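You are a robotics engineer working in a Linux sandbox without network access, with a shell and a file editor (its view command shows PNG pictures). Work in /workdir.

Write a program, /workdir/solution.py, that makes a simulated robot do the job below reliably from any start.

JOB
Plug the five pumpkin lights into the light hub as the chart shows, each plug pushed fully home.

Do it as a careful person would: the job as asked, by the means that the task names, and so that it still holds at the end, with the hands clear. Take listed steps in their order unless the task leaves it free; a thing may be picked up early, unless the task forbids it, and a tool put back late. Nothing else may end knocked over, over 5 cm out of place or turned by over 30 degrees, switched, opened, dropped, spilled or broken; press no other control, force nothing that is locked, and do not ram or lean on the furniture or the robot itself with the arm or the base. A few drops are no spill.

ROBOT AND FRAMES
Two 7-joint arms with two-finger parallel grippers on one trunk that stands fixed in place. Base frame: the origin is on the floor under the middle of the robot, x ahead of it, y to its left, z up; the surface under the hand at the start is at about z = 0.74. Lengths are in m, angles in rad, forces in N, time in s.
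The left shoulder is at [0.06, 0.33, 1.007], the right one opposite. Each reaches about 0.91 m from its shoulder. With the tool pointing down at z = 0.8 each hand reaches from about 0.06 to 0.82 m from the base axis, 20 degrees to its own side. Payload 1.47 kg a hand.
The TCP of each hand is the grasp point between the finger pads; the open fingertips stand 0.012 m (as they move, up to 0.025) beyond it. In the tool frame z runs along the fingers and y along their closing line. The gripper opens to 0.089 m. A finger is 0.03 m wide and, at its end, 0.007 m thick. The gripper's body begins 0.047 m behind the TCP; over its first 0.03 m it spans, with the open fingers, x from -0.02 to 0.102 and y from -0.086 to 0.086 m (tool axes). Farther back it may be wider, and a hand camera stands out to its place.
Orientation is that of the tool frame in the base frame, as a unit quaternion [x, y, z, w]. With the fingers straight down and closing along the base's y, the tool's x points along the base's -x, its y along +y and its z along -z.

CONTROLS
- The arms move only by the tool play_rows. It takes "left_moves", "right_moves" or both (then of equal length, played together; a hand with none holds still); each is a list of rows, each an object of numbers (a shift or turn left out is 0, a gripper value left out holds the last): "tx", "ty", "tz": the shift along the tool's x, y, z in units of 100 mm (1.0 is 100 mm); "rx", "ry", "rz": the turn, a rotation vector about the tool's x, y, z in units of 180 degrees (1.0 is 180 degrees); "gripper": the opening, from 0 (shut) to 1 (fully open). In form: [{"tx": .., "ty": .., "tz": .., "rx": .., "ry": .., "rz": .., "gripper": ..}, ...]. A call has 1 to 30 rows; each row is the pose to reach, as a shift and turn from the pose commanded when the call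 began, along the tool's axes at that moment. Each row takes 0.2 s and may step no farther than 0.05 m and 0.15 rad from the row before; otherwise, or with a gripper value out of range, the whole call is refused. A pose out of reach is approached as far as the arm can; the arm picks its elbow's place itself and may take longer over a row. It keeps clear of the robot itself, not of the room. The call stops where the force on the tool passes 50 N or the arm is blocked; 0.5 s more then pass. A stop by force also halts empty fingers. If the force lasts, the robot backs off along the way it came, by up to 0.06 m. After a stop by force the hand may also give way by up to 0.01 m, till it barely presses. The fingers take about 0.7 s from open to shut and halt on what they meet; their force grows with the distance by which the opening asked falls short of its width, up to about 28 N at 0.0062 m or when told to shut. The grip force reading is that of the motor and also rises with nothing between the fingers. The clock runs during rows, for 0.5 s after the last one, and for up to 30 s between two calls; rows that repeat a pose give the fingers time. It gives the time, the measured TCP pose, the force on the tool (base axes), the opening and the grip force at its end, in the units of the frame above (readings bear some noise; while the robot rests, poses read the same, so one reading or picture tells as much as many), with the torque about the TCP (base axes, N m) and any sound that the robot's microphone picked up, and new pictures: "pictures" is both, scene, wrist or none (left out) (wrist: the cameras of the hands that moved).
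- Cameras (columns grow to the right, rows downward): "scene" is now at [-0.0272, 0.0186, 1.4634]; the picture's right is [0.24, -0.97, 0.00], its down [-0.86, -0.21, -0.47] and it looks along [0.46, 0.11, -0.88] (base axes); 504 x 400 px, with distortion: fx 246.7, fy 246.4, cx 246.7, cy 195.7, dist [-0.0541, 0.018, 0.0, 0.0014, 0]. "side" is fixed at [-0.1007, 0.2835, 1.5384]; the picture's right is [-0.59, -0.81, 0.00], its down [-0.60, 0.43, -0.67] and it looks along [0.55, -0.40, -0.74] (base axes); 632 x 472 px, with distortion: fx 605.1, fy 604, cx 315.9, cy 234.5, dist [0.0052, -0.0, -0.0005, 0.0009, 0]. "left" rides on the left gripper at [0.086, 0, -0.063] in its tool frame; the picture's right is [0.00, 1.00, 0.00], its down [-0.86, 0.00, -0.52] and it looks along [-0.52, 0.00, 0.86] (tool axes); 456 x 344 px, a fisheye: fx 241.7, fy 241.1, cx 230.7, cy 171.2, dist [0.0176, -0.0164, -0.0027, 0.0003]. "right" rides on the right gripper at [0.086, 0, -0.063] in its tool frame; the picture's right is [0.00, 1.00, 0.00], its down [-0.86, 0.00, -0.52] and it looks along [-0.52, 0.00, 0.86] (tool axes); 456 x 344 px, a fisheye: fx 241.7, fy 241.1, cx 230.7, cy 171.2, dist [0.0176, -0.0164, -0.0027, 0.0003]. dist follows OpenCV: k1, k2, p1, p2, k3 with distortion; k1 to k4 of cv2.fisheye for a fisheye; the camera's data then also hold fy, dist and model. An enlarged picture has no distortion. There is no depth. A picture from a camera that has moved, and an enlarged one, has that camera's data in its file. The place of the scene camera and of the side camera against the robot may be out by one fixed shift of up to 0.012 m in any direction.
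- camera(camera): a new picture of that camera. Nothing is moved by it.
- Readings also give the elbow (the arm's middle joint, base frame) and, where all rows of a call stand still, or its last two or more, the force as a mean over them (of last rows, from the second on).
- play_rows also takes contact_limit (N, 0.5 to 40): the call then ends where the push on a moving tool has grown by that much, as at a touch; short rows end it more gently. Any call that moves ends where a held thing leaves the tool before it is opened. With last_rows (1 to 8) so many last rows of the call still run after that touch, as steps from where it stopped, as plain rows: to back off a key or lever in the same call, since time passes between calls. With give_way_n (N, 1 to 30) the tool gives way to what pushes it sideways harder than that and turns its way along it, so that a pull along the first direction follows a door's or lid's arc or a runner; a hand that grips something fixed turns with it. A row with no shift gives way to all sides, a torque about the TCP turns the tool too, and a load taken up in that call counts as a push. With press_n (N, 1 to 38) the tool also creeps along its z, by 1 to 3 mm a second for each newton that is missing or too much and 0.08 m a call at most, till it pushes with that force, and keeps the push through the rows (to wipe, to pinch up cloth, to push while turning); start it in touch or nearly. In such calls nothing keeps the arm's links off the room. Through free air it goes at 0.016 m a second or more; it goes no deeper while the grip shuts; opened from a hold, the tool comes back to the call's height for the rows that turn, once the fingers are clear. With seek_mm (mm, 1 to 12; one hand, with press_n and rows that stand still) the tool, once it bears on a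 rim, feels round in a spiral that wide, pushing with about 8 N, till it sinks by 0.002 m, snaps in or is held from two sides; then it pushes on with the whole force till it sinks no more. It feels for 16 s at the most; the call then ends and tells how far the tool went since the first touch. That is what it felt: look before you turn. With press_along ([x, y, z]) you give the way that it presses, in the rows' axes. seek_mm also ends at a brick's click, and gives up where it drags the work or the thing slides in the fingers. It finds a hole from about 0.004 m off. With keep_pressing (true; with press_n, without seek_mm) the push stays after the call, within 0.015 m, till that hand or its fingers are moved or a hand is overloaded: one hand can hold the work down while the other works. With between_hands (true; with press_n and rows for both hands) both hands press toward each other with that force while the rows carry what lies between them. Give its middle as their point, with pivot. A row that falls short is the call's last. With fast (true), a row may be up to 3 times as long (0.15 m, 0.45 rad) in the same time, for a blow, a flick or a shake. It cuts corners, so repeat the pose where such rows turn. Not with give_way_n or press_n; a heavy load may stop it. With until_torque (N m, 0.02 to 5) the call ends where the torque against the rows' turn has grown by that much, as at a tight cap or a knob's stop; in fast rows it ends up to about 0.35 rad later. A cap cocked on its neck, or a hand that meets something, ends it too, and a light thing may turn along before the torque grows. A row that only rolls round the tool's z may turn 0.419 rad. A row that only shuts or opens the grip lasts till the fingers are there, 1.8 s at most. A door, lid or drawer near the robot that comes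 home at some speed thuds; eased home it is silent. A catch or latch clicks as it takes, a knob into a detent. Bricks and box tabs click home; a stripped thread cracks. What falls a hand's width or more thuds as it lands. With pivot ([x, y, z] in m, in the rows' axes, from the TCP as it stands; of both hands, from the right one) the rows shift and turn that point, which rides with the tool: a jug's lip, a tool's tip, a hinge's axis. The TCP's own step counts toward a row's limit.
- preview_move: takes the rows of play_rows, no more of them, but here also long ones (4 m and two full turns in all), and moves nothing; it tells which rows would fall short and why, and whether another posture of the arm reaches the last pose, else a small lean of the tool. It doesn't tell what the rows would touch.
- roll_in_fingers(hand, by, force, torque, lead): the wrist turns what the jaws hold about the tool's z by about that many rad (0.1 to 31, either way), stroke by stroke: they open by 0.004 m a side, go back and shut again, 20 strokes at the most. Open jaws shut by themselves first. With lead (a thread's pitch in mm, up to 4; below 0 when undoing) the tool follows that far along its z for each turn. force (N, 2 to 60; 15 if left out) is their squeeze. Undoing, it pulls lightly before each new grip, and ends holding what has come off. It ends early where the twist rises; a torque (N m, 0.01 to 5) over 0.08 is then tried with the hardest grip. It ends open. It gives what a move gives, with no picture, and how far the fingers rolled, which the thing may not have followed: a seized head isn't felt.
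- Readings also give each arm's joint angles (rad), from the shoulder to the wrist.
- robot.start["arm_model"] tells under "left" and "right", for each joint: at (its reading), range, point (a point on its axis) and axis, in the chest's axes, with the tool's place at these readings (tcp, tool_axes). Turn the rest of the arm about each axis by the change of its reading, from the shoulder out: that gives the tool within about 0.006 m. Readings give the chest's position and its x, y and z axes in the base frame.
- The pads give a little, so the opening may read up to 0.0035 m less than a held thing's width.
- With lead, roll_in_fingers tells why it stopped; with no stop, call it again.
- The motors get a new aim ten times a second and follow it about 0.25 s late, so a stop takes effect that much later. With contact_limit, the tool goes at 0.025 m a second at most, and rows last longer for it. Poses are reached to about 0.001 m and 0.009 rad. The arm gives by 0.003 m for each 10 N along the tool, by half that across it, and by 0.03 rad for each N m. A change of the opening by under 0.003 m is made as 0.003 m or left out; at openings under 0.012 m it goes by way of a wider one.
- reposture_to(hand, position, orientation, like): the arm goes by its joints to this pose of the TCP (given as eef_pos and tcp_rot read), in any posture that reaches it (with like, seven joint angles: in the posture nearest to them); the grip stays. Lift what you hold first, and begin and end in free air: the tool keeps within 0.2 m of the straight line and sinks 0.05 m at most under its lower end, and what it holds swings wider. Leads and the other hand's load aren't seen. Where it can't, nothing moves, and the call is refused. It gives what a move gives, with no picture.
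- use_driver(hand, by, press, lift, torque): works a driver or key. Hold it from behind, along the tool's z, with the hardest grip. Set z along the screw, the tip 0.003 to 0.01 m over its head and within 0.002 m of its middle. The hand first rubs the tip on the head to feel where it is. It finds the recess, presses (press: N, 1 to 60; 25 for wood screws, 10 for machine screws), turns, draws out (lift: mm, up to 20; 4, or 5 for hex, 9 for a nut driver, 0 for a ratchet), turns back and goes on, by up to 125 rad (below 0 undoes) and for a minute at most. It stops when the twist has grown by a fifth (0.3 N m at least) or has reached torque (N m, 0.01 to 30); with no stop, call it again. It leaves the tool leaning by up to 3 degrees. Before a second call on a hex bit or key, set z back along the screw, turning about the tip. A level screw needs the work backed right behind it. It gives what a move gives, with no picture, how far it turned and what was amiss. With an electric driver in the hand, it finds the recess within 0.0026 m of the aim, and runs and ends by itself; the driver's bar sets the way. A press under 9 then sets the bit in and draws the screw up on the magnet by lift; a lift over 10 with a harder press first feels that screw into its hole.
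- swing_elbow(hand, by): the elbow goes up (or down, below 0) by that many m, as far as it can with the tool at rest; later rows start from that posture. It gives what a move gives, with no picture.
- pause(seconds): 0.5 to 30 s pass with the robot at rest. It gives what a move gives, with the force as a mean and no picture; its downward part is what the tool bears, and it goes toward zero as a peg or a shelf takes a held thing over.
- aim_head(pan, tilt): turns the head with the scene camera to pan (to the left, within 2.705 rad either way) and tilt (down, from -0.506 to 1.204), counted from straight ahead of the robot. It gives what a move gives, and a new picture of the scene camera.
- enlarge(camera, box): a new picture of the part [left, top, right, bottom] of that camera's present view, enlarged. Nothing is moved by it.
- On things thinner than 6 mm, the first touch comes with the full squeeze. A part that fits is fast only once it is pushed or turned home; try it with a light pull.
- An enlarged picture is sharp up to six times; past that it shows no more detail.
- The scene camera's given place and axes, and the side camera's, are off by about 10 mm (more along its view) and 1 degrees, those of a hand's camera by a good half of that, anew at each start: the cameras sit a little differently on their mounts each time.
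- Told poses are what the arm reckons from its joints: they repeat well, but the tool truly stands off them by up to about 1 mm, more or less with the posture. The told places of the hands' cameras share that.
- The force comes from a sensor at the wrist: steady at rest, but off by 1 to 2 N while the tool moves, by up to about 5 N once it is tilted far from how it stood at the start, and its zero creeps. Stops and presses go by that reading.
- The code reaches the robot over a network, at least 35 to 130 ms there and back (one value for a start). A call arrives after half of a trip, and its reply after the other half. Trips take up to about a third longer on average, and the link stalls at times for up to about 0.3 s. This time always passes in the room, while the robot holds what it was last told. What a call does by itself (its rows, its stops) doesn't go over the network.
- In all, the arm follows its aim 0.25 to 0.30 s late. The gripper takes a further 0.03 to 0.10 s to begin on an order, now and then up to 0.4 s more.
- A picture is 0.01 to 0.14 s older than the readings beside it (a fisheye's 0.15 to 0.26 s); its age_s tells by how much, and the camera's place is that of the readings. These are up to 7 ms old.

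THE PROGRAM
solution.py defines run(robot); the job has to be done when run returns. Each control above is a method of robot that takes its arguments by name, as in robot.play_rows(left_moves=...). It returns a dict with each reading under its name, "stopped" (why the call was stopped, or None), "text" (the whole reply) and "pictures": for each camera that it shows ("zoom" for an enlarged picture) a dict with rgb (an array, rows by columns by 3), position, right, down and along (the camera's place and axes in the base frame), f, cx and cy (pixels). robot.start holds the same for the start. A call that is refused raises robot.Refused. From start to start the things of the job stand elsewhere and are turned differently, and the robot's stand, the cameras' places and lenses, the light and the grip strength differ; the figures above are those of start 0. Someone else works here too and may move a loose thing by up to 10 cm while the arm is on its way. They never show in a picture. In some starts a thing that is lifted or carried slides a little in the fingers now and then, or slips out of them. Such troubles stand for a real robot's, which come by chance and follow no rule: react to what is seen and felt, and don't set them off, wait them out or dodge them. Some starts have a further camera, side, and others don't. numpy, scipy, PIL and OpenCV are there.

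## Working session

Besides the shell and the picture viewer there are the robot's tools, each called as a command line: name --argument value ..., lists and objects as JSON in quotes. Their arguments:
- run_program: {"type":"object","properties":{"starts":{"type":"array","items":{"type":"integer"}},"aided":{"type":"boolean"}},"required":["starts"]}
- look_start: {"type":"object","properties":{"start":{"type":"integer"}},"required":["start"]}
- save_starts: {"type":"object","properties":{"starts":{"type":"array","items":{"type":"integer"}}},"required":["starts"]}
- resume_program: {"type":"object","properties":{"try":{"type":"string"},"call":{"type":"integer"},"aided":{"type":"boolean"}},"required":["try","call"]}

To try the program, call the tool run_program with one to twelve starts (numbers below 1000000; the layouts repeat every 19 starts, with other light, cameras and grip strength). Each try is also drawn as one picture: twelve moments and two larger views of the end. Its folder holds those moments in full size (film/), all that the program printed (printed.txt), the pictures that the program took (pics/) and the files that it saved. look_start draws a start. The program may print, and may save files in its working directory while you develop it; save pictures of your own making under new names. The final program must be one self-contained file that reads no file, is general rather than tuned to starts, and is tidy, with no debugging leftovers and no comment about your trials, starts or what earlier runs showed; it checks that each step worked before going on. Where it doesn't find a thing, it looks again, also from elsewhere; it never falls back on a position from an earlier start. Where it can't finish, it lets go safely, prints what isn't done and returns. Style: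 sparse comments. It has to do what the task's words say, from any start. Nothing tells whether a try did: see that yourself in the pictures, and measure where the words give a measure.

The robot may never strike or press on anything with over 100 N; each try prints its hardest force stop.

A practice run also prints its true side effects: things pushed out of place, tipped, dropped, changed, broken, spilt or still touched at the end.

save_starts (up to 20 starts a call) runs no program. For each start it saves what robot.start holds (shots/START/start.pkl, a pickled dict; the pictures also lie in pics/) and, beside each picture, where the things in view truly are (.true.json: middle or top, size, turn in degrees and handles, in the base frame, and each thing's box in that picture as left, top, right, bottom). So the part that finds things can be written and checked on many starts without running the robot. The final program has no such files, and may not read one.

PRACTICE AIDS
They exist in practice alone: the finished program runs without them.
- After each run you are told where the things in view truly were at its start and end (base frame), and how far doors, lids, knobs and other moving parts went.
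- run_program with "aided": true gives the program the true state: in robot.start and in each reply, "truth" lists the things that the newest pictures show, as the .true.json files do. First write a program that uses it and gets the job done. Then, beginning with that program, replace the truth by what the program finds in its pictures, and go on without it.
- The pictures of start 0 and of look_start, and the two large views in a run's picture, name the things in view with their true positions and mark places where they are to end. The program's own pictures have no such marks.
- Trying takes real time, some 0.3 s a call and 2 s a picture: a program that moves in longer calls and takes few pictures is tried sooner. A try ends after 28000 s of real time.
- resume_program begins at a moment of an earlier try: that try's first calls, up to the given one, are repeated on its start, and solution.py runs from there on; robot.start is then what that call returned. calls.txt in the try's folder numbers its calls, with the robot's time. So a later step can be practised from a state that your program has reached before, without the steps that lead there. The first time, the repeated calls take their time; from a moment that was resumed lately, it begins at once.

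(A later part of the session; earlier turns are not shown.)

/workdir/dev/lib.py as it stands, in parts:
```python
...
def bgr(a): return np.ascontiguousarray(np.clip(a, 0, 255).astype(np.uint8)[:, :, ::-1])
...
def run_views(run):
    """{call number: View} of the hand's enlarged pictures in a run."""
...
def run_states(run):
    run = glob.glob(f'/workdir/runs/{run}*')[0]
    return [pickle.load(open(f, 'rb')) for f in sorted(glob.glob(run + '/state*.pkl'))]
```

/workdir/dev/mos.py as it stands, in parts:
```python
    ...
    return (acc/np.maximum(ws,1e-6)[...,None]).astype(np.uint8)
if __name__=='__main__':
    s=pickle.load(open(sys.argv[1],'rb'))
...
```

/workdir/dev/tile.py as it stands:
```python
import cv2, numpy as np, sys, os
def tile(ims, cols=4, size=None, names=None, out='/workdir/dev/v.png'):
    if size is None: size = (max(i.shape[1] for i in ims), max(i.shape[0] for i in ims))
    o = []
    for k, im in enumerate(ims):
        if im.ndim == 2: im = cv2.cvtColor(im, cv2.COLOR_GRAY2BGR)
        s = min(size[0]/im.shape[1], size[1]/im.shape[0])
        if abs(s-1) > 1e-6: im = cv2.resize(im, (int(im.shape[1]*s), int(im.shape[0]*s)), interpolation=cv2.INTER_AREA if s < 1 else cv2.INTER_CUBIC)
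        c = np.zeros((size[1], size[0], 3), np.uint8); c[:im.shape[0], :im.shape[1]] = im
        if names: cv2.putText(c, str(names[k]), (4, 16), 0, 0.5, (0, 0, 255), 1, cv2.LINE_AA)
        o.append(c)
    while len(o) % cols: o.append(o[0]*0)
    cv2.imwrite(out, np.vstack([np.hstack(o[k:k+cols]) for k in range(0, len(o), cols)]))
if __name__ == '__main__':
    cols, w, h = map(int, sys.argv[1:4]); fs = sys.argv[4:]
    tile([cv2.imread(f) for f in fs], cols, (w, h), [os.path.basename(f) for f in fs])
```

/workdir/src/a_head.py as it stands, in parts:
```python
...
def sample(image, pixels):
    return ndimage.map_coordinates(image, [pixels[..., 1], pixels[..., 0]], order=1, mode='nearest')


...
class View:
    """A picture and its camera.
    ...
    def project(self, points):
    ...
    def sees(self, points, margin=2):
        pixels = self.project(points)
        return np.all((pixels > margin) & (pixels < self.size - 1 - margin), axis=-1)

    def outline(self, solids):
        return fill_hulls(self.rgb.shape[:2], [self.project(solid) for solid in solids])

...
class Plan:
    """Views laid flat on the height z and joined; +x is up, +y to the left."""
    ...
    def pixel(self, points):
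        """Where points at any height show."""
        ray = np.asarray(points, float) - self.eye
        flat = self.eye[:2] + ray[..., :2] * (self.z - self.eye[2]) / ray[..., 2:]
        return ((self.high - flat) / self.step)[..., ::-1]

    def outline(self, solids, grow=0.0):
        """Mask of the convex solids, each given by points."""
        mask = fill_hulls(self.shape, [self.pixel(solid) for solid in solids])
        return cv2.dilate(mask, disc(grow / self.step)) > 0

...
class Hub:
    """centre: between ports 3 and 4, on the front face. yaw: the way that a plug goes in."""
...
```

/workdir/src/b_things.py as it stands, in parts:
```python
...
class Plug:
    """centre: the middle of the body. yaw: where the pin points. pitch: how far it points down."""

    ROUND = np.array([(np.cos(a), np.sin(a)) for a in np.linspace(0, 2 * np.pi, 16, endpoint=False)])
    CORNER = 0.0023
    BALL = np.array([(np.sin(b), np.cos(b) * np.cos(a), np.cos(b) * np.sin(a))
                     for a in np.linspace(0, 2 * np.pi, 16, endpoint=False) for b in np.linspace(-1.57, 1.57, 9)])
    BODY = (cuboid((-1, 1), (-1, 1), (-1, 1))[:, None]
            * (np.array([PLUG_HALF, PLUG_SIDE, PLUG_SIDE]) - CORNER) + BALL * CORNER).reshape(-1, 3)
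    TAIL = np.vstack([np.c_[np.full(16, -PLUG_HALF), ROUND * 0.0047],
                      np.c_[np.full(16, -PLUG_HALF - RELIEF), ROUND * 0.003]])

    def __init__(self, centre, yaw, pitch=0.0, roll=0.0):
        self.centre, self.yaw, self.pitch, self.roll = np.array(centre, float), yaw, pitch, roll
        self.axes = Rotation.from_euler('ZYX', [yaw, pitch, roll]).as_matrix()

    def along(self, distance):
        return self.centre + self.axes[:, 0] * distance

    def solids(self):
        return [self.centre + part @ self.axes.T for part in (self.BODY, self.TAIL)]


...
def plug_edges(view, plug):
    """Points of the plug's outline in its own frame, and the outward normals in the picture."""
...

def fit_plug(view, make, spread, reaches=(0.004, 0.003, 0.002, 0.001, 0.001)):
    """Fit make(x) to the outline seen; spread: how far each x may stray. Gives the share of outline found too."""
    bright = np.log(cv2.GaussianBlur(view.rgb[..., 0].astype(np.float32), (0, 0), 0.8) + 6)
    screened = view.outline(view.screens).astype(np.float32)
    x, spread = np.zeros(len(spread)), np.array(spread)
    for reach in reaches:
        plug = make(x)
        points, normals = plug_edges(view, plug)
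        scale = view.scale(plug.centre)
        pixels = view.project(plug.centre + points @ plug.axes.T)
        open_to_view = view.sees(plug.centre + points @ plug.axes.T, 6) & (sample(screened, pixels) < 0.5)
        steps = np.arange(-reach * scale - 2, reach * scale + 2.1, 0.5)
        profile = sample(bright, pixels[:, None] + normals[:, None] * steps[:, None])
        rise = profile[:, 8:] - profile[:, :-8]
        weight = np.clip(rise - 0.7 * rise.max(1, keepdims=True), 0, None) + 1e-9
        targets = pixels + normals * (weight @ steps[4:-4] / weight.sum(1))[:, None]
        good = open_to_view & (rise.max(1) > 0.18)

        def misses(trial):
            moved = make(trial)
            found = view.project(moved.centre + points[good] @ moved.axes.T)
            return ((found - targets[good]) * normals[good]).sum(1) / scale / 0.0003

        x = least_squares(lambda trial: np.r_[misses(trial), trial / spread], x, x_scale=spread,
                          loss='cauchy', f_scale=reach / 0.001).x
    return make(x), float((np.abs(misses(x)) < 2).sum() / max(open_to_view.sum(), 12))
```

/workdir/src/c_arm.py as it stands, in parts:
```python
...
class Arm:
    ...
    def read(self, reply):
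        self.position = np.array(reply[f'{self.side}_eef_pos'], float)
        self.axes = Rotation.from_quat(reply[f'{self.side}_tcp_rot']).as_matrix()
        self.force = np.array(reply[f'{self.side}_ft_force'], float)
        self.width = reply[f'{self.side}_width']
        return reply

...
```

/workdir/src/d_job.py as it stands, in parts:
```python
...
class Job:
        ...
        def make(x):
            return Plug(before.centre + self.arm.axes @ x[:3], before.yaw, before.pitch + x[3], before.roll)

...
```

View /workdir/runs/010_start5/film.png

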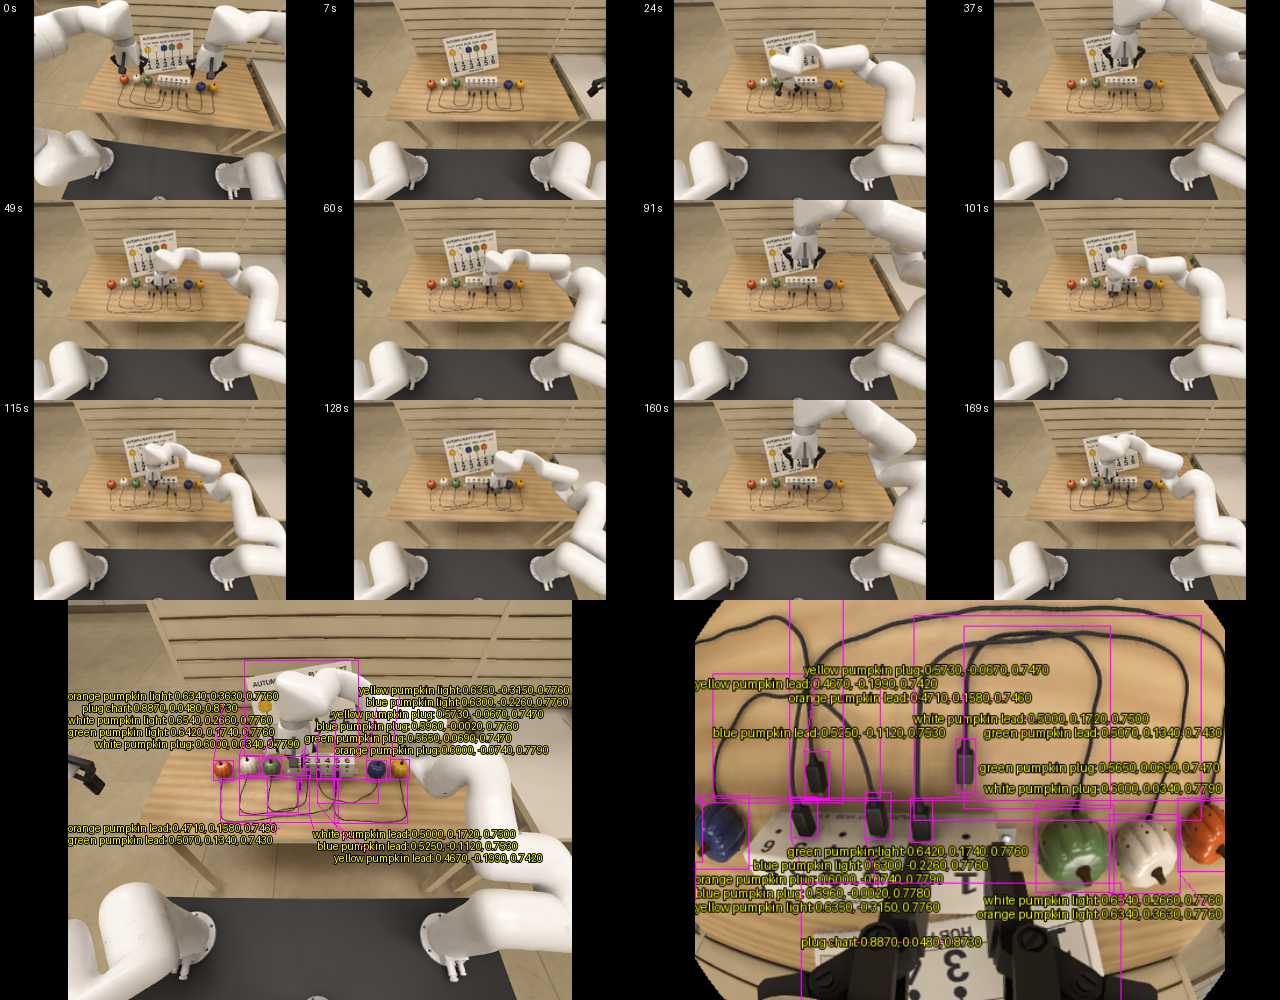

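```bash
cd /workdir; cat > dev/mosaic.py <<'E'
from lib import *
def mosaics(run, step=0.0015, far=0.3):
    V=run_views(run); ims=[]
    for st in run_states(run):
        ns=[n for n in V if n<=st['n']][-3:]
        hub=Hub(*st['hub']); plan=Plan([V[n] for n in ns],hub.table+0.005,hub.centre-[far,0.38,0],hub.centre+[0.07,0.45,0],step)
        im=bgr(plan.rgb)
        for c,(p,y) in st['plugs'].items():
            cv2.putText(im,c[0].upper(),tuple((plan.pixel(p)+[-4,4]).astype(int).tolist()),0,0.4,(0,255,255),1)
        ims.append(im)
    return ims
if __name__=='__main__':
    ims=[];names=[]
    for r in sys.argv[2:]:
        m=mosaics(r); ims+=m; names+=[f'{r} {k}' for k in range(len(m))]
    tile(ims,int(sys.argv[1]),names=names)
E
python3 dev/mosaic.py 2 010_start5
cat > dev/t12.py <<'E'
from lib import *
V=run_views('010_start5')
print(list(V))
for n,c,y,sp in ((40,[0.5707,-0.0184,0.7477],0.03,0),(63,[0.5527,0.0316,0.7477],-0.12,0),(86,[0.5547,-0.1234,0.7477],0,0),(53,[0.6008,-0.0744,0.7782],0,0),(76,[0.6006,0.0336,0.7782],0,0),(99,[0.6007,-0.0024,0.7782],0,0),(46,[0.5813,-0.0748,0.7779],0,1),(69,[0.5814,0.0336,0.7778],0,1),(92,[0.5811,-0.0028,0.7776],0,1)):
    v=V[n]
    for sz in (1e-6,0.005):
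        p,sh=fit_plug(v,lambda x:Plug(np.array(c)+x[:3],y+x[3],x[4]),(0.005,0.005,sz,0.1 if not sp else 1e-5,0.05 if sp else 1e-5))
        print(n,np.round((p.centre-c)*1000,2),np.degrees([p.yaw,p.pitch]).round(1),round(sh,2),round(v.scale(p.centre)/1000,1),end=' | ')
    print()
E
python3 - <<'E'
p='/workdir/src/b_things.py'; s=open(p).read()
a=s.index('def fit_plug')
s=s[:a]+'''def fit_plug(view, make, spread, reaches=(0.004, 0.003, 0.002, 0.001, 0.001)):
    """Fit make(x) to the outline seen; spread: how far each x may stray. Gives the share of outline found too."""
    red = cv2.GaussianBlur(view.rgb[..., 0].astype(np.float32), (0, 0), 0.8) + 6
    screened = view.outline(view.screens).astype(np.float32)
    x, spread = np.zeros(len(spread)), np.array(spread)
    for reach in reaches:
        plug = make(x)
        points, normals = plug_edges(view, plug)
        scale = view.scale(plug.centre)
        pixels = view.project(plug.centre + points @ plug.axes.T)
        open_to_view = view.sees(plug.centre + points @ plug.axes.T, 6) & (sample(screened, pixels) < 0.5)
        steps = np.arange(-reach * scale - 2, reach * scale + 2.1, 0.5)
        profile = sample(red, pixels[:, None] + normals[:, None] * steps[:, None])
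        rise, ratio, steps = profile[:, 8:] - profile[:, :-8], profile[:, 8:] / profile[:, :-8], steps[4:-4]
        rise *= np.abs(steps - steps[ratio.argmax(1), None]) < 3.1
        weight = np.clip(rise - 0.6 * rise.max(1, keepdims=True), 0, None) + 1e-9
        targets = pixels + normals * (weight @ steps / weight.sum(1))[:, None]
        good = open_to_view & (ratio.max(1) > 1.2)

        def misses(trial):
            moved = make(trial)
            found = view.project(moved.centre + points[good] @ moved.axes.T)
            return ((found - targets[good]) * normals[good]).sum(1) / scale / 0.0003

        def residuals(trial):
            return np.r_[np.arcsinh(misses(trial) * 0.001 / reach) * 0.5, trial / spread]

        x = least_squares(residuals, x, x_scale=spread).x
    return make(x), float((np.abs(misses(x)) < 2).sum() / max(open_to_view.sum(), 12))
'''
open(p,'w').write(s)
E
python3 dev/t12.py
```

```text
[9, 12, 15, 18, 21, 24, 27, 30, 32, 34, 40, 46, 53, 56, 58, 60, 63, 69, 76, 79, 81, 83, 86, 92, 99, 102, 104, 106]
40 [-1.21 -0.01 -0.  ] [1.7 0. ] 0.91 5.7 | 40 [ 2.1   0.15 -4.08] [1.6 0. ] 1.0 5.5 | 
63 [-0.32  0.54 -0.  ] [-6.6  0. ] 0.93 5.6 | 63 [ 2.6   0.1  -3.54] [-6.5  0. ] 1.0 5.5 | 
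86 [-1.27 -0.15 -0.  ] [0.9 0. ] 0.92 5.7 | 86 [ 2.02 -0.2  -3.92] [0.9 0. ] 1.0 5.5 | 
53 [-0.39 -0.11 -0.  ] [0.2 0. ] 0.92 4.1 | 53 [ 2.87 -0.18 -4.08] [0.1 0. ] 1.0 3.9 | 
76 [ 0.12 -0.01 -0.  ] [0.2 0. ] 0.91 4.0 | 76 [ 3.24 -0.09 -3.85] [0.3 0. ] 1.0 3.9 | 
99 [-4.76  0.01 -0.  ] [0.6 0. ] 0.9 4.1 | 99 [-1.6  -0.09 -4.22] [0.7 0. ] 1.0 4.0 | 
46 [-3.2  -1.16 -0.  ] [-0.   3.7] 1.0 7.3 | 46 [-0.13 -1.14 -2.86] [-0.   0.4] 0.92 7.0 | 
69 [-3.62 -0.55 -0.  ] [-0.  4.] 1.0 7.3 | 69 [-0.46 -0.6  -3.09] [-0.   0.3] 1.0 7.0 | 
92 [-2.72 -0.86 -0.  ] [-0.   3.3] 1.0 7.3 | 92 [-0.1  -0.89 -2.45] [-0.   0.3] 1.0 7.1 | 
```

View /workdir/dev/v.png

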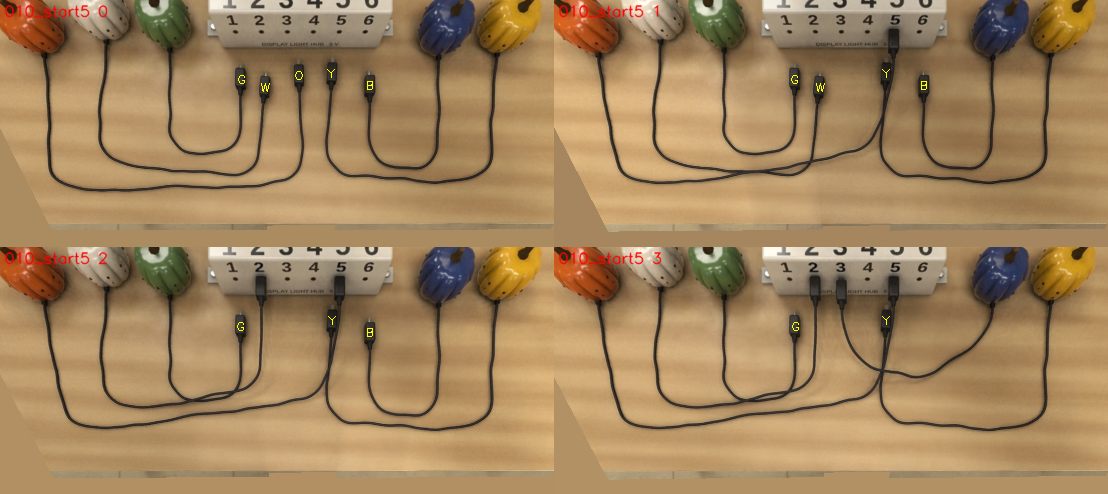

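```bash
cd /workdir; sed -i 's/^PLUG_HALF, PLUG_SIDE, PIN, RELIEF = .*/PLUG_HALF, PLUG_SIDE, PIN, RELIEF = 0.0136, 0.00725, 0.0098, 0.0093/' src/a_head.py; sed -i 's/ROUND \* 0.0047/ROUND * 0.0046/; s/ROUND \* 0.003\]/ROUND * 0.0029]/' src/b_things.py; python3 dev/t12.py | tail -9; cat > dev/t13.py <<'E'
from lib import *
mount=np.r_[np.array([6.66,1.0,-5.4])/1000,np.radians([-0.56,0.03,0.21])]
pic=pickle.load(open('runs/004_start0/df.pkl','rb'))['pictures']['right']
v=View(pic,mount)
tcp=np.array(pic['position'])+[0.086,0,-0.063]
ims=[]
for x in (0.015,0.0195):
    ys,zs=np.meshgrid(np.arange(-0.1,0.1,0.0003),np.arange(0.08,-0.035,-0.0003))
    P=tcp+np.stack([np.full_like(ys,-x),ys,zs],-1)
    im=bgr(cv2.remap(v.rgb,v.project(P).astype(np.float32),None,cv2.INTER_CUBIC)*1.7)
    for k in range(-10,11): cv2.line(im,(int((k*0.01+0.1)/0.0003),0),(int((k*0.01+0.1)/0.0003),999),(0,255,0) if k else (0,0,255),1)
    for k in range(-3,9): cv2.line(im,(0,int((0.08-k*0.01)/0.0003)),(999,int((0.08-k*0.01)/0.0003)),(0,255,0) if k else (0,0,255),1)
    ims.append(im)
tile(ims,2)
E
python3 dev/t13.py
```

```text
40 [-0.81  0.    0.  ] [1.7 0. ] 1.0 5.7 | 40 [-0.9  -0.    0.11] [1.7 0. ] 1.0 5.7 | 
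63 [0.1  0.48 0.  ] [-6.5 -0. ] 1.0 5.6 | 63 [-0.42  0.56  0.69] [-6.5  0. ] 1.0 5.7 | 
86 [-0.8  -0.16  0.  ] [0.9 0. ] 1.0 5.7 | 86 [-1.05 -0.15  0.31] [0.9 0. ] 1.0 5.7 | 
53 [ 0.08 -0.11  0.  ] [0.1 0. ] 1.0 4.1 | 53 [-0.1  -0.11  0.26] [0.1 0. ] 1.0 4.1 | 
76 [ 0.58 -0.03  0.  ] [0.3 0. ] 1.0 4.0 | 76 [ 0.23 -0.02  0.48] [0.3 0. ] 1.0 4.0 | 
99 [-4.37 -0.02  0.  ] [0.7 0. ] 0.99 4.1 | 99 [-4.48 -0.02  0.16] [0.7 0. ] 0.99 4.1 | 
46 [-3.22 -1.05 -0.  ] [-0.   0.4] 0.86 7.3 | 46 [-2.55 -1.05 -0.61] [ 0.  -0.3] 0.95 7.2 | 
69 [-3.7  -0.53 -0.  ] [-0.   0.5] 1.0 7.3 | 69 [-2.93 -0.55 -0.76] [-0.  -0.5] 1.0 7.2 | 
92 [-2.76 -0.81 -0.  ] [ 0.  -0.2] 1.0 7.3 | 92 [-2.46 -0.81 -0.26] [ 0.  -0.4] 1.0 7.3 | 
```

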